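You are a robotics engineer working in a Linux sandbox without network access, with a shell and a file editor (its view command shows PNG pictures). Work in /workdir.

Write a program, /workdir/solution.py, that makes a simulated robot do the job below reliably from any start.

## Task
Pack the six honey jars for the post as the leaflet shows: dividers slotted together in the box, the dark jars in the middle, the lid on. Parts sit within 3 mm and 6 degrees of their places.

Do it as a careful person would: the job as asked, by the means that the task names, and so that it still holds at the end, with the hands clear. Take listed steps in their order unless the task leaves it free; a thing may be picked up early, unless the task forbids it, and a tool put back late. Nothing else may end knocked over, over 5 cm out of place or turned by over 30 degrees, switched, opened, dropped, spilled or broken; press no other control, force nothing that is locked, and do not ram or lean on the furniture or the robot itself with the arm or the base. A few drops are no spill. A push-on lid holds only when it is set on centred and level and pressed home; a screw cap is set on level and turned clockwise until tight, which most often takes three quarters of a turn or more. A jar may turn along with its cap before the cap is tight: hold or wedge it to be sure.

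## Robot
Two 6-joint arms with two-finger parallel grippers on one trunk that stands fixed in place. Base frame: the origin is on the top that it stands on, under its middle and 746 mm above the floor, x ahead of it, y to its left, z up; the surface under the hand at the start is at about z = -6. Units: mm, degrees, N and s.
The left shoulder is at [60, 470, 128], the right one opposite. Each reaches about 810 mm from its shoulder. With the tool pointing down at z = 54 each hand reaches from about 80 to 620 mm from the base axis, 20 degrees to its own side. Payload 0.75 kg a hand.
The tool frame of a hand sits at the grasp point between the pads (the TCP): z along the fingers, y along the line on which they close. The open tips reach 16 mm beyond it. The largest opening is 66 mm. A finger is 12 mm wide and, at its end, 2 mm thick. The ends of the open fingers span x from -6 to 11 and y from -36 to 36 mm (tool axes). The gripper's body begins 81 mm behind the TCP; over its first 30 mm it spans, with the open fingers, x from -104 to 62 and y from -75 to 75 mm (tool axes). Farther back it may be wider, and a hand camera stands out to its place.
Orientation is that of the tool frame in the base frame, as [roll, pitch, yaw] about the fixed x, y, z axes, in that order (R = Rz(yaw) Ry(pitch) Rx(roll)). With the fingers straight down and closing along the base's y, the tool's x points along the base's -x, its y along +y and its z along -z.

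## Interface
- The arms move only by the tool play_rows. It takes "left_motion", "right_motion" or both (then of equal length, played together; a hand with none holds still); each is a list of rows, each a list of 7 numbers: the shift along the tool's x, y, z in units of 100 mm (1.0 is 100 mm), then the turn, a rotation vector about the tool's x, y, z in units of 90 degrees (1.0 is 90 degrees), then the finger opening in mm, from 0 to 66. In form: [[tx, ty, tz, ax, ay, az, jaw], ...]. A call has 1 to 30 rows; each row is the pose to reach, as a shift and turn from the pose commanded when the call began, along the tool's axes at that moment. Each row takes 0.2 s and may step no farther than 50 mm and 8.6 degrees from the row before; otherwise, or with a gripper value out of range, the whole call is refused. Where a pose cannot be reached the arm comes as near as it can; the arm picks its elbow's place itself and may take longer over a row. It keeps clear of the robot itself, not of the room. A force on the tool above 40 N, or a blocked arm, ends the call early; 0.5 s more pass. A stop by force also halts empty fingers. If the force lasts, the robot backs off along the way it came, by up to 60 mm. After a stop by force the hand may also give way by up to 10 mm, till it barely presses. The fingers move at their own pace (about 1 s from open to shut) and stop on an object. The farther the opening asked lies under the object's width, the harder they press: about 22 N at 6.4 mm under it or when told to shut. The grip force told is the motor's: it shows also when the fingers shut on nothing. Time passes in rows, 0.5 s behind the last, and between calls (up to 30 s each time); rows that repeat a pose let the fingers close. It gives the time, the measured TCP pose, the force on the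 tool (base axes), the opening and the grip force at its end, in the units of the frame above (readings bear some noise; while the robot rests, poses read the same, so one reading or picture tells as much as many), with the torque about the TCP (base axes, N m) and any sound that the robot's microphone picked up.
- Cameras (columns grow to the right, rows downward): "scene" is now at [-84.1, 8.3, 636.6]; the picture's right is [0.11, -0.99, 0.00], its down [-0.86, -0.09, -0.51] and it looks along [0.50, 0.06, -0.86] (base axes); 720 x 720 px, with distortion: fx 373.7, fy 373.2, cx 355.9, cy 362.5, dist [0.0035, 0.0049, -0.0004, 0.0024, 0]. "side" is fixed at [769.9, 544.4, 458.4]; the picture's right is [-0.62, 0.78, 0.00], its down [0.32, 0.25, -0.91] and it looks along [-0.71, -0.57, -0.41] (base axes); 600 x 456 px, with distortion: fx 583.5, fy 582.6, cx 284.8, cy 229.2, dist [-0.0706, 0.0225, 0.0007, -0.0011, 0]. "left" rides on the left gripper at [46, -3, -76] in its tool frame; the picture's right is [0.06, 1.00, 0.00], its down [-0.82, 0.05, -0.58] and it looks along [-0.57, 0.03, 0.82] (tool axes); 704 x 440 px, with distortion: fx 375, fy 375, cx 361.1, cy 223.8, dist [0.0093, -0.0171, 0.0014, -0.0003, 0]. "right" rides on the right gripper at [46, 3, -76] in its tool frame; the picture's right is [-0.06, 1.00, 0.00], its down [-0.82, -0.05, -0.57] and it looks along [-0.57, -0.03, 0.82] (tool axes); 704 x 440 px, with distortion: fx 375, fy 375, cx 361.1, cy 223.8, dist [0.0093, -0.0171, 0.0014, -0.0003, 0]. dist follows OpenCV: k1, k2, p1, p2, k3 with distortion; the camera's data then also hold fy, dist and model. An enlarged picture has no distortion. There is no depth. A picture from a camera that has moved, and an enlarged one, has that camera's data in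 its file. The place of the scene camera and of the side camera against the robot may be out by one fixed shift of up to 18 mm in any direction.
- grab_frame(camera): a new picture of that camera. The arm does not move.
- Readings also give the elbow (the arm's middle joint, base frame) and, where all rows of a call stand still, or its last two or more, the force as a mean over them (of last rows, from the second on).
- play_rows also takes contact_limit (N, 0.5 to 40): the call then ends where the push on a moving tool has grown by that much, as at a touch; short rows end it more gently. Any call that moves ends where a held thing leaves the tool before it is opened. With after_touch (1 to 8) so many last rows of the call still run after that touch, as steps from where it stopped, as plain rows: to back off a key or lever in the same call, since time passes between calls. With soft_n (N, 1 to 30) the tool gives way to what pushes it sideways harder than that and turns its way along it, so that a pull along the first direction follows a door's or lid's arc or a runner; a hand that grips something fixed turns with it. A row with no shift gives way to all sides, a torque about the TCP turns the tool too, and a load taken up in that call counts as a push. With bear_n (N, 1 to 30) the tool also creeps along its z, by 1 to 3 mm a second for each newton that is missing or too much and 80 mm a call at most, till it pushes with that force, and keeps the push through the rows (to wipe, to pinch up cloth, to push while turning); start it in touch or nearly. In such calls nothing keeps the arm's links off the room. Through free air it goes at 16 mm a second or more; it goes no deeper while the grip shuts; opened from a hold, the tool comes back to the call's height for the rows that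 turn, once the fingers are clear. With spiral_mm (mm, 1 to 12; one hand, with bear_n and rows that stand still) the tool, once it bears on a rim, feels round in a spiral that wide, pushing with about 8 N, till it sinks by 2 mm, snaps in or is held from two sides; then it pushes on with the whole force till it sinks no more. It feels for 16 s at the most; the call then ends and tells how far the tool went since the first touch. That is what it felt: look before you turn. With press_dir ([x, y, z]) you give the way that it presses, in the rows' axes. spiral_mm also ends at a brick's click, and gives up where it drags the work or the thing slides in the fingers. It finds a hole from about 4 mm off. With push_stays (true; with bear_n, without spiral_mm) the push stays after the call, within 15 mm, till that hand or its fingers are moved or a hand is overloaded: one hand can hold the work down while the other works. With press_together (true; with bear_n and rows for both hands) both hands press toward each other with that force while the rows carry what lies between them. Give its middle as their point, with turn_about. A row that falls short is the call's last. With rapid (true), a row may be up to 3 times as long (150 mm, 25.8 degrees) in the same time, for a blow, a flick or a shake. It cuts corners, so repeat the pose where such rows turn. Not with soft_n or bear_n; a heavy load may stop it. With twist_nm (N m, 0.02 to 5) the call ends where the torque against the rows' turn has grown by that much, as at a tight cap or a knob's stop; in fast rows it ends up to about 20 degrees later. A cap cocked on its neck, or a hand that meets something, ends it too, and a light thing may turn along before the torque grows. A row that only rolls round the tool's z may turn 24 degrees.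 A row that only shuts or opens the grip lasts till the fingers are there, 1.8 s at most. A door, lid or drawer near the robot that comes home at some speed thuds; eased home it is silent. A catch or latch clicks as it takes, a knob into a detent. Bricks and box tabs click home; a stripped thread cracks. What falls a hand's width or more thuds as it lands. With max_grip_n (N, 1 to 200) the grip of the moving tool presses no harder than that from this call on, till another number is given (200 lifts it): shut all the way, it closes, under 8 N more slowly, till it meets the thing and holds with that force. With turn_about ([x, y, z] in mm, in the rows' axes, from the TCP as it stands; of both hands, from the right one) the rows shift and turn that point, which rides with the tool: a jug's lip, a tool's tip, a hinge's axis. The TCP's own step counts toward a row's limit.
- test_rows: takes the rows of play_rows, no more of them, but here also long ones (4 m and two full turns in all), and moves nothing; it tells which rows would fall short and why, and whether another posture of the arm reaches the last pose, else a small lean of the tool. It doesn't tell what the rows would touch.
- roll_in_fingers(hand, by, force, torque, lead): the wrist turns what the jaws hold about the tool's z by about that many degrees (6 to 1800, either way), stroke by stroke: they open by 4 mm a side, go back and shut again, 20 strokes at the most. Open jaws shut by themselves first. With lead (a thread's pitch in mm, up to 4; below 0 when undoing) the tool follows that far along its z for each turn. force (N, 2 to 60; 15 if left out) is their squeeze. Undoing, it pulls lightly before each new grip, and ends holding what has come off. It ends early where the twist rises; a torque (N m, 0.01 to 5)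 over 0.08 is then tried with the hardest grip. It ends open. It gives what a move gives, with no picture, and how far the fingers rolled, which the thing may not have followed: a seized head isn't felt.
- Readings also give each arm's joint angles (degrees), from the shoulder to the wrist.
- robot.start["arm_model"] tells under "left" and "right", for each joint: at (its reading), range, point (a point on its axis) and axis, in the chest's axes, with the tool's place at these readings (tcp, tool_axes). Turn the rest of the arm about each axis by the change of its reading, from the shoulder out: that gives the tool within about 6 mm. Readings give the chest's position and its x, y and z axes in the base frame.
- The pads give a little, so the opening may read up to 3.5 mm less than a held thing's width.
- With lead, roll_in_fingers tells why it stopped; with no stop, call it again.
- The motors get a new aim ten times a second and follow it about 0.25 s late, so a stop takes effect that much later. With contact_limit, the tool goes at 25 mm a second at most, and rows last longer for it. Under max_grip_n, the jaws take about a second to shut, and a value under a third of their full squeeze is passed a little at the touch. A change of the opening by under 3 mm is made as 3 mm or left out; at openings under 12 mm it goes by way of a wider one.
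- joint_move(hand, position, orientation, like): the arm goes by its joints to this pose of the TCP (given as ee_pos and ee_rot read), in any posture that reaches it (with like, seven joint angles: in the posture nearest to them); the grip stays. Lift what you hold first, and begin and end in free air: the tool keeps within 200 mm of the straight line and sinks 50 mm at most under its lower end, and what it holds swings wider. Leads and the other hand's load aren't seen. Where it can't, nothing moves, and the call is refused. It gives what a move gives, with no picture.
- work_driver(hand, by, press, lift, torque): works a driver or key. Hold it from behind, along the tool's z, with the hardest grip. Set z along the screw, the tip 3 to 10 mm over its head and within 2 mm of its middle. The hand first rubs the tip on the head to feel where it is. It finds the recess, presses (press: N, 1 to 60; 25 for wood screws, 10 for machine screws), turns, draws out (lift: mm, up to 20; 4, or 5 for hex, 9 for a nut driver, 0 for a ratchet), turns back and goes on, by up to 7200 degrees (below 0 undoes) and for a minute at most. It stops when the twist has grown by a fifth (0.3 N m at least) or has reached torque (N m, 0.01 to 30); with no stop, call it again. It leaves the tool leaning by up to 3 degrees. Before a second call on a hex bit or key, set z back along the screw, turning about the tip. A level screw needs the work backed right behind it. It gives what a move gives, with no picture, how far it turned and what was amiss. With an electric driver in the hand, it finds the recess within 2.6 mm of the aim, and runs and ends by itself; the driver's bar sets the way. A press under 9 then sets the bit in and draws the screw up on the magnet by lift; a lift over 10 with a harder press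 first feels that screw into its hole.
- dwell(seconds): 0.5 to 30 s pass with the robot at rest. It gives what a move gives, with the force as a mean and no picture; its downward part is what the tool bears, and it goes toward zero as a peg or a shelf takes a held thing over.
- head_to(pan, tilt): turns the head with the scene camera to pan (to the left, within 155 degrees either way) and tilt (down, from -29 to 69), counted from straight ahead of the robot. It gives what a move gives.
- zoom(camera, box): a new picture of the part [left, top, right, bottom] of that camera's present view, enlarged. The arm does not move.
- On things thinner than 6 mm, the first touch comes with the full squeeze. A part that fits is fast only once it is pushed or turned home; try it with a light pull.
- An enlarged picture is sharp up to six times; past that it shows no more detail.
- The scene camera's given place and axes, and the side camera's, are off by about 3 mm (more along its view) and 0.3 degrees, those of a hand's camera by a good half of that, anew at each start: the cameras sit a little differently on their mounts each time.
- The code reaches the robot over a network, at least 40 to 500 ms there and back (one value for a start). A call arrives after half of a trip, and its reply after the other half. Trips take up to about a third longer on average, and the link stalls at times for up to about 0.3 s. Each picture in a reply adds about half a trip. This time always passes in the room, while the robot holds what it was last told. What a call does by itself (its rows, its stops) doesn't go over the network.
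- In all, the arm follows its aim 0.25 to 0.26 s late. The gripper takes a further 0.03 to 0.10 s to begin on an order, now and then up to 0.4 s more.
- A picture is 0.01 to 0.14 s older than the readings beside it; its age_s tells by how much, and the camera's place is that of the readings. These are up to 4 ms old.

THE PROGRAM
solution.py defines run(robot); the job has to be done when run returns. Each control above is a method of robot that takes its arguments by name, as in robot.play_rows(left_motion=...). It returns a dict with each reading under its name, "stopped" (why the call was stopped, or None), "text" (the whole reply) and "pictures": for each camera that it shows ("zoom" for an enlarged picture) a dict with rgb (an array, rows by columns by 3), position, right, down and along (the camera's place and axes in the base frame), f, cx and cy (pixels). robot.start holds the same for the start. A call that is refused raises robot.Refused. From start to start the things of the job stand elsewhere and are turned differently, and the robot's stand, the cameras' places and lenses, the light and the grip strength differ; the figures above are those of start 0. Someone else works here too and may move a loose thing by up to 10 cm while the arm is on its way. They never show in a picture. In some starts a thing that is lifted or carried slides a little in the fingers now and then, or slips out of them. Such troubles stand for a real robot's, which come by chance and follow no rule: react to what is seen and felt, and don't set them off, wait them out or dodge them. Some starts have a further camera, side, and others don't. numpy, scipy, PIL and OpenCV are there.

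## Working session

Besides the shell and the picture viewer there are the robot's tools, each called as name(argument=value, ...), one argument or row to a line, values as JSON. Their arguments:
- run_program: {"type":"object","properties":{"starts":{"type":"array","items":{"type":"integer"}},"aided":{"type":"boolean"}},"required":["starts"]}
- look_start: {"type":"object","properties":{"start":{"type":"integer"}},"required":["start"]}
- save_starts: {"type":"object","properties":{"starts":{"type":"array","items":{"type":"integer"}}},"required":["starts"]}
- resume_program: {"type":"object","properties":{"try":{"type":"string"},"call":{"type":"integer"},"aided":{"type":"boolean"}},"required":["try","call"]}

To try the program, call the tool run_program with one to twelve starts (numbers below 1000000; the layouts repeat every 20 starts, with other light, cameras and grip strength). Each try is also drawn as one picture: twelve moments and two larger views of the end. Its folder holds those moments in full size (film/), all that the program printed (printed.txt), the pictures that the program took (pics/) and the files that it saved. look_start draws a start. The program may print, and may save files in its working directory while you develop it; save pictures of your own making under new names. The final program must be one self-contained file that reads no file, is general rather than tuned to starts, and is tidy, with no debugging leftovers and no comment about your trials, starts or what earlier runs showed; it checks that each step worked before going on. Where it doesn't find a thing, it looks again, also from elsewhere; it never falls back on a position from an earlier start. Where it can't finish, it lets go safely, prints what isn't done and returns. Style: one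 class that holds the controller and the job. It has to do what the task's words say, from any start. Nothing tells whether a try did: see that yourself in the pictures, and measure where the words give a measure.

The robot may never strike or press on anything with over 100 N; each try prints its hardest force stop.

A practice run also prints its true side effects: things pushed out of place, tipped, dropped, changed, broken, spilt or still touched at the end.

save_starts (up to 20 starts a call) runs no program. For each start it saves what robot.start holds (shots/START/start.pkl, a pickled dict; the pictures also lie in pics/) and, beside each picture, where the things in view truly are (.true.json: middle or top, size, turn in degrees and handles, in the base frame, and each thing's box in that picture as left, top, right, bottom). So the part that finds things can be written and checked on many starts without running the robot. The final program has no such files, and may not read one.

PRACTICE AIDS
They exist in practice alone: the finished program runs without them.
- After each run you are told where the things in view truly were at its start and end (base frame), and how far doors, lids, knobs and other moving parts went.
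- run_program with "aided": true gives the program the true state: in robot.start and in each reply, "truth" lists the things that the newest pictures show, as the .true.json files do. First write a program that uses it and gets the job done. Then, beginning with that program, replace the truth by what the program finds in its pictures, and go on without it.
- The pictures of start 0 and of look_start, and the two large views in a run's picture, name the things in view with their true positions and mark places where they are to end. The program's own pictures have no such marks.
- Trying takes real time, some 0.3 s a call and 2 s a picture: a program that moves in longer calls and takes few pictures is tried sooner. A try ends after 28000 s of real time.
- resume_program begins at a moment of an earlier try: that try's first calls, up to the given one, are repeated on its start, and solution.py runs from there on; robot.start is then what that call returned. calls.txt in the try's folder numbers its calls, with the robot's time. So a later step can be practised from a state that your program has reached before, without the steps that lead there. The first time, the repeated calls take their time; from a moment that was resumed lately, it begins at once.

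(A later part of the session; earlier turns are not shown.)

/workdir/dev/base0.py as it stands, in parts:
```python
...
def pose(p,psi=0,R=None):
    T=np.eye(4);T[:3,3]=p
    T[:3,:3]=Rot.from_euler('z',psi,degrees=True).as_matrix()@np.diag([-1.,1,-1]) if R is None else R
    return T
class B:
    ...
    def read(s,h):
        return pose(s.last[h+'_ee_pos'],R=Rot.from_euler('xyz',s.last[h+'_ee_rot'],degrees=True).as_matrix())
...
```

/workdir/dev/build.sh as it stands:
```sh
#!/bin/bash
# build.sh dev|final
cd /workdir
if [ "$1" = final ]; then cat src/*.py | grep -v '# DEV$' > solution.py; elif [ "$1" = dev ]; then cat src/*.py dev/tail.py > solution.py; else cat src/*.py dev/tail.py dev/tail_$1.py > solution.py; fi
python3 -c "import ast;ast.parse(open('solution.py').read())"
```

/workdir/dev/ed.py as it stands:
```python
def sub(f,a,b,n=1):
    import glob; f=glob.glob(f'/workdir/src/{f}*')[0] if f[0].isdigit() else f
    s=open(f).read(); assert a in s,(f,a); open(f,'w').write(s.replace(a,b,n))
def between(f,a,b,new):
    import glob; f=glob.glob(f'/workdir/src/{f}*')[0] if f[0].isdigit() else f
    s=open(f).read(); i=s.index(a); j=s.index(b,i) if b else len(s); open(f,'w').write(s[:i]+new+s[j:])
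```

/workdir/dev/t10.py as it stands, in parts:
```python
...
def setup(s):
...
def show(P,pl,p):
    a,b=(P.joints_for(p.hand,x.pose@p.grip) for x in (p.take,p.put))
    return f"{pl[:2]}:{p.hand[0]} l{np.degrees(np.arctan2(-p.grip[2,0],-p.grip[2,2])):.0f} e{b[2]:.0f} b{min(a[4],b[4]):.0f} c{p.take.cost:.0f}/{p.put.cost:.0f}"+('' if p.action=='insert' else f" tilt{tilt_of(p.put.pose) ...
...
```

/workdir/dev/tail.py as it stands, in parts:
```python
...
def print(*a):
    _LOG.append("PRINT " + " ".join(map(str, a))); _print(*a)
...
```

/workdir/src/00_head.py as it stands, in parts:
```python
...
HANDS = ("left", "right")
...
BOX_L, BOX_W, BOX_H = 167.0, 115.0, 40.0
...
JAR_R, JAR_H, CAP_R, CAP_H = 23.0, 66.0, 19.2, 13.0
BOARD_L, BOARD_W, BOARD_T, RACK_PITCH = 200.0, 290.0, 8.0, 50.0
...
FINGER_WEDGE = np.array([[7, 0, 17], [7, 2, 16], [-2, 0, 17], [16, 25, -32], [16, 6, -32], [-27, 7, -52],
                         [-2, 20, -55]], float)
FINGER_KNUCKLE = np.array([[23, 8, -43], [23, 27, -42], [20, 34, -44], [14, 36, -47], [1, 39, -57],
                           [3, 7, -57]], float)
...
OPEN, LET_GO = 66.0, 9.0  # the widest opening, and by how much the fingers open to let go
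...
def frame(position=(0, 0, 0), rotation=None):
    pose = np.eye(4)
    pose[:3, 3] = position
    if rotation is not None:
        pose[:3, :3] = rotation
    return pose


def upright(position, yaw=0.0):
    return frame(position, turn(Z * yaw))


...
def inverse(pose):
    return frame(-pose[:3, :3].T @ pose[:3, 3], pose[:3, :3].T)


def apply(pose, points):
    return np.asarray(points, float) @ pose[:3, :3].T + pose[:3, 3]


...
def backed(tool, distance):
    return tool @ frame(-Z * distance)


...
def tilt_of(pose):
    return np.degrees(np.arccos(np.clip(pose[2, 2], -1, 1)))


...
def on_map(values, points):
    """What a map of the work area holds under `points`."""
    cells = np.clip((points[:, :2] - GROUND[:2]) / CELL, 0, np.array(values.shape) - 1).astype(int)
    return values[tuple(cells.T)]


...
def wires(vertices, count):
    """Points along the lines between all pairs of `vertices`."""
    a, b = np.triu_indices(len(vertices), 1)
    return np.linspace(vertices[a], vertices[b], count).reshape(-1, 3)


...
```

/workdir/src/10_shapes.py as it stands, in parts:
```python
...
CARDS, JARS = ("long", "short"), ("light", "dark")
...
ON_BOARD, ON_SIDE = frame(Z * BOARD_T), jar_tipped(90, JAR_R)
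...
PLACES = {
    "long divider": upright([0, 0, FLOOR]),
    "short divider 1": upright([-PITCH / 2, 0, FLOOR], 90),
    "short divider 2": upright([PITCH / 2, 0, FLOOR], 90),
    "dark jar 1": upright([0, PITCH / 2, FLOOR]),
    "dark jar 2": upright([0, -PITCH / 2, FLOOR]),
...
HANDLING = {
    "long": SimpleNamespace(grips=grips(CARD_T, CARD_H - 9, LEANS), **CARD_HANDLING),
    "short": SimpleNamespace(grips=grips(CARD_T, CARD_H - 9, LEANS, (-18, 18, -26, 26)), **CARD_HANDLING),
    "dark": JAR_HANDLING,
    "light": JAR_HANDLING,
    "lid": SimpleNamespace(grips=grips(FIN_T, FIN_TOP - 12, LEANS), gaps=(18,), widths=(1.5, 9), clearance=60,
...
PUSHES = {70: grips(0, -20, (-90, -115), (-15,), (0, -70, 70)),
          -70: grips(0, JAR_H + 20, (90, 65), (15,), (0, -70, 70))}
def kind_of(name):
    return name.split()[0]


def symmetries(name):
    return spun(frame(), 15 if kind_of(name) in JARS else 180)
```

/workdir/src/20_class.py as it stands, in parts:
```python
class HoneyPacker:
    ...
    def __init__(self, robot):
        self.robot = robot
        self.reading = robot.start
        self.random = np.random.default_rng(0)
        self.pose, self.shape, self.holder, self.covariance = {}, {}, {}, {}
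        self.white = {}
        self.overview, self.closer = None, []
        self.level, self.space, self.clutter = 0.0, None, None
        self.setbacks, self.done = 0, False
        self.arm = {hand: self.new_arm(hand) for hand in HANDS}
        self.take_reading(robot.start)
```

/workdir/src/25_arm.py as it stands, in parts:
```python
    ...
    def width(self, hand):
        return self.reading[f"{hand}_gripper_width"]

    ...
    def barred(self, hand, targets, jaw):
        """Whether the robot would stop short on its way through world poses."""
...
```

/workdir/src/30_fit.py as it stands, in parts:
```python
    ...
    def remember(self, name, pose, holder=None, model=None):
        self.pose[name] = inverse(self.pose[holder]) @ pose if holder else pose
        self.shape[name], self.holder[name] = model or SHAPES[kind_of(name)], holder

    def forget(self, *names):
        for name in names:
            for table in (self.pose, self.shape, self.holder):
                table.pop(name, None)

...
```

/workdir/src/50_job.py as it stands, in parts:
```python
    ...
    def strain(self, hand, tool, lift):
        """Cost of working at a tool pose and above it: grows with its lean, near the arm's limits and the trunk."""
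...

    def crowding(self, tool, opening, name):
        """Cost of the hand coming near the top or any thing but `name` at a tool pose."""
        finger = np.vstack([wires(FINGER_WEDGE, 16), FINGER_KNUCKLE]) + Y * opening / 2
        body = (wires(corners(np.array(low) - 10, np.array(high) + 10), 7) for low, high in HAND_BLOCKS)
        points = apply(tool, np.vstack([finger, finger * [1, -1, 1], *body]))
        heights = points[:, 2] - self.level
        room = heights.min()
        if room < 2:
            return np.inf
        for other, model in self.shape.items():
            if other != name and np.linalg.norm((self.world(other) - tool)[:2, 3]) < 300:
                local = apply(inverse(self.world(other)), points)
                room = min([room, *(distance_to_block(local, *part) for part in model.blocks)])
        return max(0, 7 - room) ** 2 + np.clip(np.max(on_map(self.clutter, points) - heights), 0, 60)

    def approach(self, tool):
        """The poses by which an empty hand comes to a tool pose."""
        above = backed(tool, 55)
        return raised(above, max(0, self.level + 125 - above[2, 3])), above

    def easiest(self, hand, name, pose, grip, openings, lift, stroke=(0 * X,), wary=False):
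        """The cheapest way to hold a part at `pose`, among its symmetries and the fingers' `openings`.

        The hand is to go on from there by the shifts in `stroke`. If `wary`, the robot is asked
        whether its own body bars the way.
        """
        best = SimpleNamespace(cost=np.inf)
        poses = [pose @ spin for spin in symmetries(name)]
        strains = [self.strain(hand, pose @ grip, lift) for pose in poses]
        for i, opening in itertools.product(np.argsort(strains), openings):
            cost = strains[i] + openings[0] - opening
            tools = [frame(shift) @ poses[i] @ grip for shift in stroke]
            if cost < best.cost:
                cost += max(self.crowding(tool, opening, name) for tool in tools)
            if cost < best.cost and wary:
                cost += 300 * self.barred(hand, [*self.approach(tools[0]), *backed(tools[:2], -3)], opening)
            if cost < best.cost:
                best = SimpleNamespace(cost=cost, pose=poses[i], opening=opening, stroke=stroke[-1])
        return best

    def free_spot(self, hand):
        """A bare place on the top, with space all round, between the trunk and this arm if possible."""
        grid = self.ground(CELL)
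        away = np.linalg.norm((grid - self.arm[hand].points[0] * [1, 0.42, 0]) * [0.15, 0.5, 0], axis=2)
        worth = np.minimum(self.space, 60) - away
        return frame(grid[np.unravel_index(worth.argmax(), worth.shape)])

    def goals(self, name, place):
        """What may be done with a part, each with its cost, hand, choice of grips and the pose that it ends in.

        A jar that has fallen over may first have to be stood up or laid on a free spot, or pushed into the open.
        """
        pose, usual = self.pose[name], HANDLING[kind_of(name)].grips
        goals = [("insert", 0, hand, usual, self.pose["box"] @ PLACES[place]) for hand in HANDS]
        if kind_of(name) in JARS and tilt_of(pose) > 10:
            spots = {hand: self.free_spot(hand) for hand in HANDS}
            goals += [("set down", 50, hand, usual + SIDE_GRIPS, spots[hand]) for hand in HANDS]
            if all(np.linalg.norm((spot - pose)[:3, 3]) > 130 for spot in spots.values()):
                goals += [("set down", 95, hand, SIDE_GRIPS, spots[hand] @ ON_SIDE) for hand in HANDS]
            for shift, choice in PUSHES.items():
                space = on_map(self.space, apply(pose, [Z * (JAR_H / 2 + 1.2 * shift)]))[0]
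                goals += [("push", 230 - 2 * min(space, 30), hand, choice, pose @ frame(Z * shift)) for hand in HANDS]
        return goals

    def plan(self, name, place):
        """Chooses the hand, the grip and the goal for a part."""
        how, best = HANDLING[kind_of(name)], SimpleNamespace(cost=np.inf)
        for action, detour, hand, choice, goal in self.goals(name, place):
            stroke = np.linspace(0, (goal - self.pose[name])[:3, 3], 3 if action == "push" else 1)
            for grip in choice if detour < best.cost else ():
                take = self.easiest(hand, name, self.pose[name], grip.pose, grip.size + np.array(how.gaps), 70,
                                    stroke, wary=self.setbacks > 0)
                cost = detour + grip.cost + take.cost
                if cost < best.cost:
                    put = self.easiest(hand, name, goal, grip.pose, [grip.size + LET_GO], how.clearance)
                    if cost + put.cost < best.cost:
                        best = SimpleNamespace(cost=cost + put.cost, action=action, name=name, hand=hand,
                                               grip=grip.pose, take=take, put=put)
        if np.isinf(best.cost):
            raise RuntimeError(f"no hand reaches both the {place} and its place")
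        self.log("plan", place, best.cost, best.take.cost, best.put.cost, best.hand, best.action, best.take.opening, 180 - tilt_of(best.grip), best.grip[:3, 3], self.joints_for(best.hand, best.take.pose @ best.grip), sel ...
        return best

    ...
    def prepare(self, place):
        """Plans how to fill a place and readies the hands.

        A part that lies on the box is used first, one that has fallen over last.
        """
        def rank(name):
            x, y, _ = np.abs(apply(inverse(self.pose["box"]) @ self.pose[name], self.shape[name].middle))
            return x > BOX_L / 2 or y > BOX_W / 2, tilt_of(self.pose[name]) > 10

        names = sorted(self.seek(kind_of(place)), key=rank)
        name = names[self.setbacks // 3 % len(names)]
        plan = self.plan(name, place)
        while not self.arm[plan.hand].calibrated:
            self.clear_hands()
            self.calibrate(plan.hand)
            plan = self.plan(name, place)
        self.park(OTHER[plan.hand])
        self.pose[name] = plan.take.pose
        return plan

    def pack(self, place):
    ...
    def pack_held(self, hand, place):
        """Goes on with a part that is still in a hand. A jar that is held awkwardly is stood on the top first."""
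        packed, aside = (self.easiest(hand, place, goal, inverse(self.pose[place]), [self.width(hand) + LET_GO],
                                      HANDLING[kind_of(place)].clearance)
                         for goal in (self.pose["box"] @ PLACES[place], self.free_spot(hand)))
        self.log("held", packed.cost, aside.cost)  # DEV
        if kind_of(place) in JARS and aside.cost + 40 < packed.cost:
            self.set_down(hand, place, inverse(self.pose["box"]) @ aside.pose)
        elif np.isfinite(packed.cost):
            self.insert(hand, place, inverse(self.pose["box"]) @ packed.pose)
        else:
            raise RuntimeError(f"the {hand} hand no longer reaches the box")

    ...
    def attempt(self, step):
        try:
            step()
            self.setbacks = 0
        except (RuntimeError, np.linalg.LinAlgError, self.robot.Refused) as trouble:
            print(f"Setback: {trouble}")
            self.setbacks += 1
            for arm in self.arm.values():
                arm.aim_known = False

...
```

View /workdir/pics/m2.png

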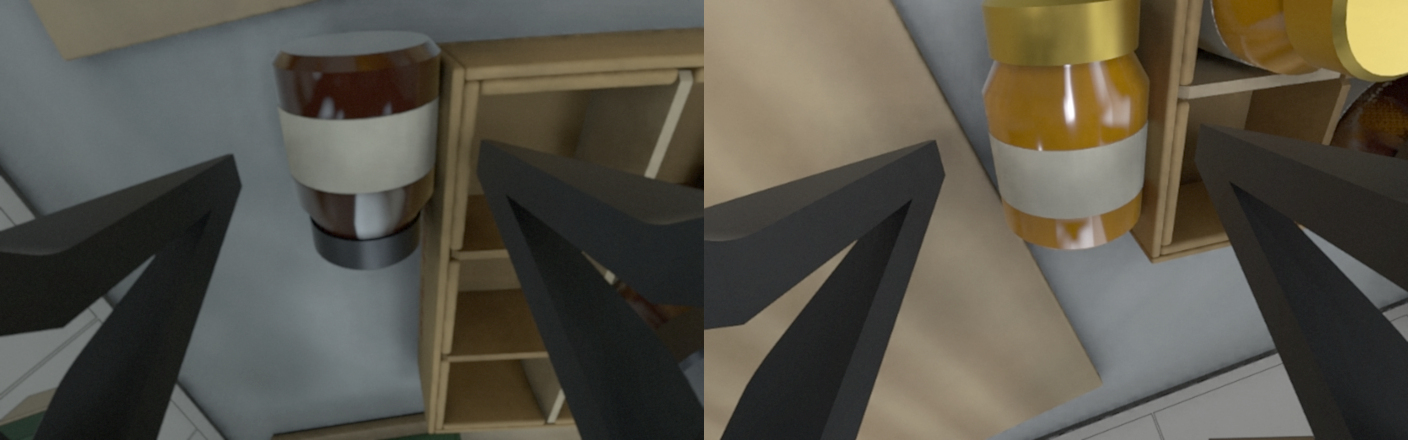

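```bash
cd /workdir; grep "truth ('short" runs/032_start61/log.txt | cut -c1-120; grep "=====\|miss\|PRINT\|in box short" runs/032_start61/log.txt | sed -n 1,48p | cut -c1-130
```

```text
[2] truth ('short card divider', 170.0, 199.0, 19.0, -91.0, 0)
[2] truth ('short card divider', 220.0, 199.0, 19.0, -91.0, 0)
[22] truth ('short card divider', 169.0, 200.0, 19.0, -91.0, 0)
[22] truth ('short card divider', 219.0, 199.0, 19.0, -91.0, 0)
[58] truth ('short card divider', 285.0, -47.0, 66.0, -126.0, 0)
[61] truth ('short card divider', 286.0, -46.0, 54.0, -126.0, 0)
[70] truth ('short card divider', 285.0, -47.0, 46.0, -126.0, 0)
[74] truth ('short card divider', 285.0, -46.0, 15.0, -126.0, 0)
[94] truth ('short card divider', 243.0, -14.0, 65.0, -126.0, 1)
[97] truth ('short card divider', 243.0, -17.0, 56.0, -126.0, 0)
[102] truth ('short card divider', 243.0, -16.0, 46.0, -126.0, 1)
[106] truth ('short card divider', 242.0, -15.0, 15.0, -126.0, 0)
[106] truth ('short card divider', 284.0, -45.0, 15.0, -126.0, 0)
[328] truth ('short card divider', 242.0, -15.0, 16.0, -126.0, 1)
[328] truth ('short card divider', 285.0, -45.0, 15.0, -126.0, 0)
[329] truth ('short card divider', 243.0, -14.0, 17.0, -126.0, 1)
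[332] truth ('short card divider', 243.0, -14.0, 18.0, -126.0, 0)
[332] truth ('short card divider', 285.0, -44.0, 15.0, -126.0, 0)
[367] truth ('short card divider', 243.0, -14.0, 17.0, -126.0, 0)
[10 8] ===== long divider
[29 42] miss [ 0.42 -0.24 39.29 0.15 0.15 -0.18] [0.0, 0.9, -1.0]
[32 43] miss [-0.15 -0.17 30.63 0.37 0.74 -0.16] [-1.5, 3.5, 1.3]
[33 46] miss [ 0.33 0.22 5.42 0.15 -0.01 0.08] [0.2, -1.7, 2.5]
[36 48] miss [ 0.37 0.24 1.14 0.28 -0.44 -0.04] [-1.0, 1.1, 4.6]
[46 58] ===== short divider 1
[68 92] miss [ 0.69 0.81 38.51 0.19 -0.23 0.04] [2.3, -4.8, -0.5]
[71 94] miss [ 0.32 -0.54 31.03 -0.45 0.16 0.01] [-3.5, 6.2, 2.2]
[72 96] miss [ 0.25 0.06 4.74 -0.02 -0.1 0.06] [1.7, -6.0, 4.4]
[75 98] miss [-0.49 -0.6 0.22 -0.45 0.11 -0. ] [-3.2, 5.7, 5.0]
[83 108] in box short divider 1 short [-0.54 -0.19 -0.47 -0.23 -0.18 -0.05] 0.29
[85 108] ===== short divider 2
[100 135] miss [ 0.16 0.77 41.13 -0.06 -0.01 0.05] [-1.8, 1.5, 3.2]
[103 136] miss [-0.8 -0.42 31.44 -0.92 0.58 0.05] [-0.6, 2.0, 2.9]
[104 140] miss [ 0.06 -1.29 3.66 -0.08 0.14 -0.02] [-2.1, 5.8, 1.2]
[107 141] miss [-0.26 -0.74 0.3 -0.44 0.28 -0.03] [-1.5, 5.4, 6.9]
[116 153] in box short divider 2 short [-0.35 -0.21 -0.66 -0.15 -0.15 -0.03] 0.20
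[116 153] in box short divider 1 short [-0.57 -0.2 -0.5 -0.13 -0.22 -0.05] 0.22
[117 153] ===== dark jar 1
PRINT Setback: TEST dark jar 1 -0.0
[136 183] in box short divider 2 short [-0.36 -0.21 -0.67 -0.15 -0.14 -0.02] 0.20
[136 183] in box short divider 1 short [-0.55 -0.2 -0.49 -0.11 -0.24 -0.06] 0.22
[137 183] ===== dark jar 1
[159 209] miss [ 1.42 -0.36 39.08 0.03 0.11 -0.31] [6.7, 12.9, -1.6]
[162 210] miss [-0.14 -0.6 30.39 -0. 1.24 -0.3 ] [-2.3, -6.1, -0.2]
[165 213] miss [ 1.08 -0.58 5.01 -0.66 -1.23 -0.08] [-1.2, -2.9, 0.3]
[168 215] miss [ 0.32 0.13 -0.26 -0.03 -1.29 -0.08] [-1.0, -2.4, 3.4]
[177 224] ===== dark jar 2
[194 250] miss [ 1.04 0.11 41.26 0.13 -0.27 -0.31] [-2.7, -3.7, 1.1]
[197 251] miss [-0.88 0.47 29.83 0.26 0.98 -0.3 ] [-4.0, -6.6, -1.2]
[200 254] miss [ 1.12 0.09 3.75 0.45 -1.04 0.1 ] [3.3, 4.6, 2.4]
[203 256] miss [ 0.59 0.26 0.46 0.57 -1.05 0.1 ] [-0.9, -2.9, 3.9]
[212 266] ===== light jar 1
[229 291] miss [ 0.01 0.13 38.5 0.04 -0.02 -0.22] [2.6, 9.1, -3.1]
[232 292] miss [-0.95 0.42 33.45 0.36 0.5 -0.3 ] [-0.7, 0.4, 1.7]
[239 299] miss [ 0.27 -0.57 39.09 -0.03 -0.24 -0.2 ] [3.3, 9.6, -2.4]
[242 300] miss [-0.79 -0.39 33.76 0.3 0.25 -0.22] [-1.0, 0.7, 2.7]
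[246 304] miss [ 1.43 -1. 41.1 -0.19 -0.4 -0.3 ] [-2.7, -7.8, -1.9]
[249 306] miss [-0.8 0.13 31.9 0.35 0.76 -0.25] [-2.5, -6.2, -1.0]
[253 310] miss [ 1.04 -0.88 4.43 0.5 -0.11 0.29] [-1.3, -5.0, 0.9]
[256 311] miss [ 0.49 -1.02 0.03 0.45 0.19 0.26] [-4.3, -10.1, 2.9]
[266 321] ===== light jar 2
PRINT Setback: TEST light jar 2 0.5
[286 349] ===== light jar 2
PRINT Setback: the light jar is no longer where it was seen
[337 376] ===== light jar 2
[358 405] miss [ 0.14 -0.85 38.65 0.11 -0.14 -0.25] [3.7, 13.3, -1.0]
[361 406] miss [-0.75 -0.51 32.21 0.22 0.42 -0.24] [1.3, 0.5, 0.7]
```

```bash
cd /workdir; python3 - <<'E'
exec(open('dev/ed.py').read())
sub('50','''    def crowding(self, tool, opening, name):
        """Cost of the hand coming near the top or any thing but `name` at a tool pose."""
        finger = np.vstack([wires(FINGER_WEDGE, 16), FINGER_KNUCKLE]) + Y * opening / 2
''','''    def crowding(self, tool, openings, name):
        """Cost of the hand coming near the top or any thing but `name`, at a tool pose and any of `openings`."""
        finger = np.vstack([part + Y * opening / 2 for part in (wires(FINGER_WEDGE, 16), FINGER_KNUCKLE)
                            for opening in openings])
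''')
sub('50','''        return max(0, 7 - room) ** 2 + np.clip(np.max(on_map(self.clutter, points) - heights), 0, 60)
''','''        unknown = np.clip(np.max(on_map(self.clutter, points) - heights), 0, 60)
        return max(0, 7 - room) ** 2 + 25 * max(0, -room) + unknown
''')
between('50','    def easiest(','    def free_spot','''    def easiest(self, hand, name, pose, grip, gaps, lift, stroke=(0 * X,), wary=False):
        """The cheapest way to hold a part at `pose`, among its symmetries and the open fingers' `gaps` to it.

        The hand is to go on from there by the shifts in `stroke`. If `wary`, the robot is asked
        whether its own body bars the way.
        """
        best = SimpleNamespace(cost=np.inf)
        poses = [pose @ spin for spin in symmetries(name)]
        strains = [self.strain(hand, pose @ grip.pose, lift) for pose in poses]
        for i, gap in itertools.product(np.argsort(strains), gaps):
            cost, opening = strains[i] + gaps[0] - gap, grip.size + gap
            tools = [frame(shift) @ poses[i] @ grip.pose for shift in stroke]
            if cost < best.cost:
                cost += max(self.crowding(tool, np.linspace(grip.size, opening, 3), name) for tool in tools)
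            if cost < best.cost and wary:
                cost += 300 * self.barred(hand, [*self.approach(tools[0]), *backed(tools[:2], -3)], opening)
            if cost < best.cost:
                best = SimpleNamespace(cost=cost, pose=poses[i], opening=opening, stroke=stroke[-1])
        return best

''')
sub('50','''            for shift, choice in PUSHES.items():
''','''            for shift, choice in PUSHES.items() if apply(pose, Z * JAR_H / 2)[2] < self.level + JAR_R + 12 else ():
''')
between('50','''                take = self.easiest(''','''                    if cost + put.cost < best.cost:''','''                take = self.easiest(hand, name, self.pose[name], grip, how.gaps, 70, stroke, wary=self.setbacks > 0)
                failures = sum(plan.hand == hand and plan.grip is grip.pose for plan in self.tried)
                cost = detour + grip.cost + take.cost + 25 * failures * (failures - 1)
                if cost < best.cost:
                    put = self.easiest(hand, name, goal, grip, [LET_GO], how.clearance)
''')
sub('50','''        """Chooses the hand, the grip and the goal for a part."""''','''        """Chooses the hand, the grip and the goal for a part; a grip that keeps failing is shunned."""''')
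sub('50','''        self.pose[name] = plan.take.pose
''','''        self.pose[name] = plan.take.pose
        self.tried.append(plan)
''')
between('50','''        packed, aside = (''','''        self.log("held"''','''        grip = SimpleNamespace(pose=inverse(self.pose[place]), size=self.width(hand))
        packed, aside = (self.easiest(hand, place, goal, grip, [LET_GO], HANDLING[kind_of(place)].clearance)
                         for goal in (self.pose["box"] @ PLACES[place], self.free_spot(hand)))
''')
sub('50','''            self.setbacks = 0
''','''            self.setbacks, self.tried = 0, []
''')
sub('20','self.setbacks, self.done = 0, False','self.setbacks, self.tried, self.done = 0, [], False')
E
cat > dev/t41.py <<'E'
import sys; A=sys.argv; sys.argv=sys.argv[:1]
exec(open('/workdir/dev/t10.py').read())
rng=np.random.default_rng(0)
for s in (0,1,4,9,15,7):
  for k in range(4):
    P=setup(s); n=rng.integers(3,9)
    for pl in list(PLACES)[:n]:
        m=[x for x in P.shape if kind_of(x)==kind_of(pl) and 'loose' in x]; P.forget(m[0]);P.remember(pl,P.pose['box']@PLACES[pl],'box')
    pl=list(PLACES)[n]; name=[x for x in P.shape if kind_of(x)==kind_of(pl) and 'loose' in x][0]
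    opts=[upright([rng.uniform(-50,50),sg*(BOX_W/2+23),0],rng.choice([0,180])) for sg in(1,-1)]+[upright([sg*(BOX_L/2+23),rng.uniform(-35,35),0],rng.choice([90,-90])) for sg in(1,-1)]
    o=min(opts,key=lambda o:(P.pose['box']@o)[1,3])
    P.forget(name);P.remember(name,P.pose['box']@o@ON_SIDE);t0=time.time()
    p=P.plan(name,pl); print(s,n,p.action,round(p.cost),show(P,pl,p)[:75],f'{time.time()-t0:.0f}s')
E
python3 dev/t10.py 6 7 9 15; python3 dev/t41.py
```

```text
6 lo:l l-10 e82 b58 c19/2|sh:l l-10 e97 b58 c2/3|sh:l l-0 e84 b49 c1/3|da:r l-0 e63 b60 c0/0|da:r l-55 e104 b84 c47/10 tilt0 h60 o58 lean38 [  55. -195.   -9.] [ 43.  24. 107. -16.  84. 135.] [108.  27. 104. -22. 100. -20.]|li:r l-0 e80 b61 c0/0|li:r l-0 e86 b56 c0/0|li:r l10 e57 b51 c2/4|li:r l10 e63 b46 c2/2|li:l l-0 e88 b60 c1/0 6s
7 lo:l l-20 e72 b53 c24/15|sh:l l-30 e51 b73 c5/18|sh:l l-0 e57 b52 c0/5|da:r l-0 e85 b58 c0/0|da:r l-0 e77 b63 c0/0|li:r l-0 e69 b61 c0/0|li:r l-0 e59 b57 c0/1|li:r l-0 e98 b65 c0/0|li:r l-0 e90 b59 c0/0|li:l l20 e65 b50 c5/4 4s
9 lo:l l-0 e87 b51 c18/0|sh:l l-0 e79 b50 c2/4|sh:l l-0 e94 b51 c0/4|da:r l-0 e79 b59 c0/6|da:r l-0 e75 b58 c0/0|li:r l-0 e59 b59 c0/1|li:r l-0 e54 b59 c7/5|li:r l-0 e94 b62 c0/3|li:r l-0 e90 b58 c0/0|li:l l-0 e82 b61 c0/0 4s
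15 lo:l l-10 e56 b63 c17/5|sh:l l-0 e62 b51 c0/4|sh:l l-0 e81 b51 c0/3|da:r l-0 e93 b58 c0/3|da:r l-0 e92 b58 c0/0|li:r l-0 e77 b58 c0/0|li:r l-0 e76 b59 c8/0|li:r l-0 e106 b60 c0/0|li:r l-0 e105 b58 c2/0|li:l l-0 e64 b60 c0/0 4s
0 8 push 191 li:l l-90 e67 b73 c4/0 tilt90 h86 o20 lean0 [250. -36.  17.] [86. 38. 69.   7s
0 6 push 189 li:l l90 e67 b73 c3/0 tilt90 h-20 o20 lean0 [188. -40.  17.] [86. 38. 69.   7s
0 6 push 179 li:r l90 e89 b62 c0/0 tilt90 h-20 o20 lean0 [227. -38.  17.] [80. 23. 96.   6s
0 5 push 179 li:r l90 e93 b63 c0/0 tilt90 h-20 o20 lean0 [148. -43.  17.] [ 68.  29.  86 6s
1 5 push 237 li:r l-90 e75 b62 c2/0 tilt90 h86 o20 lean0 [415.  -5.  20.] [52. 22. 96. - 5s
1 3 push 237 da:r l-90 e87 b58 c2/0 tilt90 h86 o20 lean0 [393. -36.  20.] [ 52.  16. 106 5s
1 6 push 198 li:r l-90 e101 b59 c0/0 tilt90 h86 o20 lean0 [128. -32.  20.] [ 61.  16. 10 6s
1 8 push 211 li:r l90 e104 b58 c0/0 tilt90 h-20 o20 lean0 [209. -91.  20.] [ 56.  16. 10 5s
4 7 push 174 li:r l90 e94 b62 c0/0 tilt90 h-20 o20 lean0 [182. -50.  14.] [ 63.  28.  88 6s
4 4 push 175 da:r l-90 e95 b62 c0/0 tilt90 h86 o20 lean0 [ 91. -40.  14.] [ 66.  26.  90 7s
4 8 push 174 li:r l90 e95 b62 c0/0 tilt90 h-20 o20 lean0 [158. -47.  14.] [ 66.  26.  90 7s
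4 8 push 175 li:r l-90 e94 b62 c0/0 tilt90 h86 o20 lean0 [114. -43.  14.] [ 63.  28.  88 7s
9 6 push 184 li:r l-36 e105 b69 c5/5 tilt90 h86 o20 lean25 [  19. -105.   22.] [ 63.  24 5s
9 5 push 183 li:r l144 e106 b68 c5/5 tilt90 h-20 o20 lean25 [  75. -100.   22.] [ 64.  2 6s
9 7 push 193 li:r l-90 e104 b57 c0/0 tilt90 h86 o20 lean0 [268. -83.  22.] [ 82.  13. 11 7s
9 8 push 183 li:r l144 e106 b68 c5/5 tilt90 h-20 o20 lean25 [  75. -100.   22.] [ 64.  2 6s
15 8 push 199 li:r l-90 e121 b54 c0/1 tilt90 h86 o20 lean0 [   5. -135.   20.] [ 73.   7. 3s
15 6 push 186 li:r l90 e133 b35 c0/8 tilt90 h-20 o20 lean0 [  57. -139.   20.] [ 75.   6. 6s
15 4 push 183 da:r l-90 e133 b35 c0/8 tilt90 h86 o20 lean0 [ -11. -133.   20.] [ 76.   6. 4s
15 6 push 234 li:r l90 e119 b54 c0/0 tilt90 h-20 o20 lean0 [ 175. -150.   20.] [ 85.   6. 5s
7 7 push 204 li:r l-90 e109 b57 c1/1 tilt90 h86 o20 lean0 [ 199. -163.   19.] [ 46.  21. 4s
7 7 push 180 li:r l90 e113 b56 c1/1 tilt90 h-20 o20 lean0 [ 235. -163.   19.] [ 49.  18. 5s
7 8 push 203 li:r l90 e109 b57 c1/1 tilt90 h-20 o20 lean0 [ 265. -164.   19.] [ 46.  21. 4s
7 7 push 190 li:r l-90 e112 b56 c1/1 tilt90 h86 o20 lean0 [ 179. -162.   19.] [ 48.  19. 5s
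```

```bash
cd /workdir; python3 - <<'E'
exec(open('dev/ed.py').read())
sub('50','''            self.setbacks, self.tried = 0, []
''','''            self.setbacks = 0
''')
sub('20','''        self.setbacks, self.tried, self.done = 0, [], False
''','''        self.setbacks, self.done = 0, False
        self.tried = {place: [] for place in PLACES}
''')
sub('50','self.tried.append(plan)','self.tried[place].append(plan)')
sub('50','for plan in self.tried)','for plan in self.tried[place])')
between('50','''            for shift, choice in PUSHES''','''        return goals''','''        if kind_of(name) in JARS and tilt_of(pose) > 75 and pose[2, 3] < self.level + JAR_R + BOARD_T + 4:
            pushes = sum(plan.action == "push" for plan in self.tried[place])
            for hand, (shift, choice) in itertools.product(HANDS, PUSHES.items()):
                space = min(on_map(self.space, apply(pose, [Z * (JAR_H / 2 + 1.2 * shift)]))[0], 40)
                goals.append(("push", 220 + 25 * pushes - 1.5 * space, hand, choice, pose @ frame(Z * shift)))
''')
E
dev/build.sh dev; grep -n "TEST dark jar 2" -A6 runs/032_start75/log.txt | cut -c1-80;  grep -n "TEST light jar 4" -A6 runs/032_start64/log.txt | cut -c1-80; sed -n 228,240p runs/032_start75/calls.txt;  sed -n 418,430p runs/032_start64/calls.txt
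```

```text
481:PRINT Setback: TEST dark jar 2 0.4
482-[195] truth ('honey gift box', 130.0, -37.0, 18.0, 83.0, 0)
483-[195] truth ('long card divider', 129.0, -37.0, 20.0, -97.0, 0)
484-[195] truth ('short card divider', 132.0, -11.0, 20.0, -7.0, 0)
485-[195] truth ('short card divider', 126.0, -63.0, 20.0, -7.0, 0)
486-[195] truth ('light honey jar', 265.0, -190.0, 39.0, 91.0, 0)
487-[195] truth ('dark honey jar', 105.0, -33.0, 35.0, 25.0, 0)
854:PRINT Setback: TEST light jar 4 0.2
855-[382] truth ('honey gift box', 233.0, 54.0, 19.0, -96.0, 0)
856-[382] truth ('light honey jar', 226.0, -55.0, 22.0, 77.0, 90)
857-[382] truth ('light honey jar', 214.0, 106.0, 36.0, 149.0, 0)
858-[382] truth ('dark honey jar', 208.0, 56.0, 36.0, -54.0, 0)
859-[384 523] joints [-1. -1. 1. 1. 1. -1.] [-0.23 -0.19 0.05 0.03 0.02 -0.21] [
860-[386 524] candidate lid [376. 243. 4.12] 9 0.75
228 294.7 s test_rows
229 294.8 s test_rows
230 294.9 s test_rows
231 295.2 s test_rows
232 295.4 s test_rows
233 295.6 s test_rows
234 295.7 s test_rows
235 295.9 s test_rows
236 296.2 s test_rows
237 296.4 s test_rows
238 296.6 s test_rows
239 296.8 s test_rows
240 297.0 s test_rows
418 536.2 s test_rows
419 536.5 s test_rows
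420 536.9 s test_rows
421 537.1 s test_rows
422 537.4 s test_rows
423 537.7 s test_rows
424 538.1 s test_rows
425 538.5 s test_rows
426 538.8 s test_rows
427 539.0 s test_rows
428 539.3 s test_rows
429 539.6 s test_rows
430 540.0 s test_rows
```

resume_program(
  try="032_start75",
  call=198,
  aided=true,
)

```text
start 75: the program ran to its end; ended at 611 s after 279 calls; force stops 0; side effects: none; picture: runs/033_start75/film.png
truly, at the start (base frame, mm): honey gift box middle [133.0, -39.0, 18.0], turned 85.0 degrees; long card divider middle [146.0, 184.0, 24.0], turned -84.0 degrees; short card divider middle [47.0, 174.0, 24.0], turned -84.0 degrees; short card divider middle [97.0, 179.0, 24.0], turned -84.0 degrees; green box lid middle [234.0, 193.0, 44.0], turned -84.0 degrees; light honey jar middle [179.0, -190.0, 39.0], turned 93.0 degrees; light honey jar middle [100.0, -276.0, 39.0], turned 93.0 degrees; light honey jar middle [261.0, -187.0, 39.0], turned 93.0 degrees; light honey jar middle [182.0, -272.0, 39.0], turned 93.0 degrees; dark honey jar middle [97.0, -194.0, 39.0], turned 93.0 degrees; dark honey jar middle [271.0, -308.0, 39.0], turned 34.0 degrees; jar board middle [180.0, -231.0, 2.0], turned -87.0 degrees; small orange t-shirt middle [432.0, -435.0, 29.0], its own corners (two of the hem, then the upper outer ends) [[510.0, -426.0, -1.0], [439.0, -438.0, -1.0], [378.0, -339.0, -1.0], [490.0, -509.0, -1.0]], the middle of its top edge [347.0, -416.0, 3.0], 20% lying open; honey pack leaflet middle [441.0, -28.0, 130.0], turned -86.0 degrees; divider board middle [151.0, 184.0, 8.0], turned -84.0 degrees
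truly, at the end (base frame, mm): honey gift box middle [126.0, -38.0, 18.0], turned 82.0 degrees; long card divider middle [126.0, -38.0, 20.0], turned -99.0 degrees; short card divider middle [129.0, -13.0, 20.0], turned -8.0 degrees; short card divider middle [122.0, -64.0, 20.0], turned -8.0 degrees; green box lid middle [126.0, -39.0, 60.0], turned -98.0 degrees; light honey jar middle [94.0, -86.0, 35.0], turned 115.0 degrees; light honey jar middle [144.0, -94.0, 35.0], turned 128.0 degrees; light honey jar middle [158.0, 7.0, 35.0], turned 87.0 degrees; light honey jar middle [109.0, 15.0, 35.0], turned 85.0 degrees; dark honey jar middle [101.0, -33.0, 35.0], turned 23.0 degrees; dark honey jar middle [150.0, -42.0, 35.0], turned 36.0 degrees; small orange t-shirt middle [432.0, -435.0, 29.0], its own corners (two of the hem, then the upper outer ends) [[510.0, -426.0, -1.0], [439.0, -438.0, -1.0], [378.0, -339.0, -1.0], [490.0, -509.0, -1.0]], the middle of its top edge [347.0, -416.0, 3.0], 20% lying open; jar board middle [180.0, -231.0, 2.0], turned -87.0 degrees; divider board middle [152.0, 184.0, 8.0], turned -84.0 degrees; honey pack leaflet middle [441.0, -28.0, 130.0], turned -86.0 degrees
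The jars are packed and the lid is on.
real 480 cpu 59
```

resume_program(
  try="032_start64",
  call=385,
  aided=true,
)

```text
start 64: the program ran to its end; ended at 756 s after 136 calls; force stops 0; side effects: none; picture: runs/034_start64/film.png
truly, at the start (base frame, mm): honey gift box middle [233.0, 52.0, 19.0], turned -96.0 degrees; long card divider middle [283.0, 256.0, 25.0], turned -94.0 degrees; short card divider middle [183.0, 263.0, 25.0], turned -94.0 degrees; short card divider middle [233.0, 259.0, 25.0], turned -94.0 degrees; green box lid middle [371.0, 250.0, 46.0], turned -94.0 degrees; light honey jar middle [276.0, -124.0, 40.0], turned 95.0 degrees; light honey jar middle [201.0, -213.0, 40.0], turned 95.0 degrees; light honey jar middle [358.0, -117.0, 40.0], turned 95.0 degrees; light honey jar middle [283.0, -206.0, 40.0], turned 95.0 degrees; dark honey jar middle [194.0, -131.0, 40.0], turned 95.0 degrees; dark honey jar middle [358.0, -228.0, 40.0], turned -94.0 degrees; jar board middle [279.0, -165.0, 3.0], turned -85.0 degrees; honey pack leaflet middle [542.0, 47.0, 132.0], turned -93.0 degrees; divider board middle [288.0, 256.0, 9.0], turned -94.0 degrees; small orange t-shirt middle [499.0, -399.0, 34.0], its own corners (two of the hem, then the upper outer ends) [[490.0, -443.0, 1.0], [473.0, -392.0, 1.0], [496.0, -283.0, 0.0], [555.0, -442.0, 0.0]], the middle of its top edge [501.0, -370.0, 55.0], 18% lying open
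truly, at the end (base frame, mm): honey gift box middle [233.0, 54.0, 19.0], turned -96.0 degrees; long card divider middle [234.0, 54.0, 21.0], turned -96.0 degrees; short card divider middle [236.0, 79.0, 21.0], turned -6.0 degrees; short card divider middle [230.0, 27.0, 21.0], turned -6.0 degrees; green box lid middle [234.0, 52.0, 62.0], turned -96.0 degrees; light honey jar middle [254.0, 0.0, 36.0], turned -160.0 degrees; light honey jar middle [266.0, 101.0, 36.0], turned -165.0 degrees; light honey jar middle [202.0, 5.0, 36.0], turned 118.0 degrees; light honey jar middle [214.0, 106.0, 36.0], turned 149.0 degrees; dark honey jar middle [258.0, 50.0, 36.0], turned 73.0 degrees; dark honey jar middle [208.0, 56.0, 36.0], turned -54.0 degrees; divider board middle [288.0, 256.0, 9.0], turned -94.0 degrees; small orange t-shirt middle [499.0, -399.0, 34.0], its own corners (two of the hem, then the upper outer ends) [[490.0, -443.0, 1.0], [473.0, -392.0, 1.0], [496.0, -283.0, 0.0], [555.0, -442.0, 0.0]], the middle of its top edge [501.0, -370.0, 55.0], 18% lying open; jar board middle [279.0, -165.0, 3.0], turned -85.0 degrees
The jars are packed and the lid is on.
real 260 cpu 42
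```

```bash
cd /workdir; grep -h "plan\|PRINT\|!!" runs/033_start75/log.txt runs/034_start64/log.txt | cut -c1-130; cat src/*.py > dev/old/v18.py; dev/build.sh drop
```

```text
[11 251] plan dark jar 2 222.90 152.46 20.44 left set down 47.40 55.00 [-5.69 0. 65.82] [ 61.26 39.5 79.37 52.56 57.49 124.98] [14
[13 280] plan dark jar 2 223.05 152.20 20.86 left set down 47.40 55.00 [-5.69 0. 65.82] [ 59.24 39.13 81.76 58.36 55.39 123.03] [ 
[44 339] plan dark jar 2 0.45 0.13 0.31 left insert 58.40 0.00 [ 1.5 0. 68. ] [114.07 -5.45 128.67 5.02 54.57 -4.72] [78.77 34.8 6
[84 387] plan light jar 1 11.40 1.86 9.55 right insert 58.40 0.00 [ 1.5 0. 68. ] [ 59.95 -17.09 136.8 -0.38 60.45 0.09] [85.02 29.
[86 392] plan light jar 1 12.45 2.93 9.52 right insert 58.40 0.00 [ 1.5 0. 68. ] [ 58.57 -15.81 137.84 0.98 56.52 -3.8 ] [84.45 30
[125 435] plan light jar 2 0.55 0.10 0.45 right insert 58.40 0.00 [ 1.5 0. 68. ] [ 53.54 4.88 115.14 1.04 58.37 6.16] [78.33 30.25
[170 485] plan light jar 3 3.42 1.75 1.67 right insert 58.40 10.00 [ 0.09 0. 68.14] [ 68.33 -8.34 131.55 -1.26 45.42 7.3 ] [ 85.92
[206 526] plan light jar 4 8.24 7.82 0.42 right insert 58.40 0.00 [ 1.5 0. 68. ] [ 79.59 -22.41 142.7 0.85 58.52 2.26] [ 77.76 11.
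[239 566] plan lid on top 9.70 0.32 9.38 left insert 24.00 0.00 [ 1.5 0. 73. ] [ 56.26 0.59 119.13 5.07 58.61 -27.4 ] [ 81.57 32.3
PRINT The jars are packed and the lid is on.
[7 526] plan light jar 4 199.84 0.39 0.30 right push 20 90.00 [-23. -1.41 -19.49] [ 61.11 24.47 90.2 -0.25 65.32 -35.29] [ 69.99 2
[9 541] plan light jar 4 199.93 0.43 0.34 right push 20 90.00 [-23. -1.41 -19.49] [ 62.12 27.42 87.07 -3.63 67.69 -39.56] [ 70.77 
[22 566] plan light jar 4 102.93 2.58 5.35 left set down 58.40 90.00 [ 8. 0. 58.5] [81.4 40.36 65.69 -0.11 73.93 74.44] [ 95.28 -2
[24 577] plan light jar 4 103.10 3.54 4.56 right set down 58.40 90.00 [ 8. 0. 58.5] [79.78 24.43 95.3 -3.42 62.5 81.57] [ 94.59 0.
[44 617] plan light jar 4 75.31 17.61 7.70 right set down 58.40 45.00 [ 6.72 0. 64.6 ] [117.69 20.8 116.86 -36.89 81.53 124.22] [1
[67 661] plan light jar 4 0.36 0.05 0.31 right insert 58.40 0.00 [ 1.5 0. 68. ] [109.21 -0.38 122.88 -3.22 59.77 -1.07] [67.83 35.
[104 712] plan lid on top 0.91 0.59 0.33 left insert 24.00 0.00 [ 1.5 0. 73. ] [ 35.38 11.38 104.76 -2.08 66.19 -55.48] [ 67.23 22
PRINT The jars are packed and the lid is on.
```

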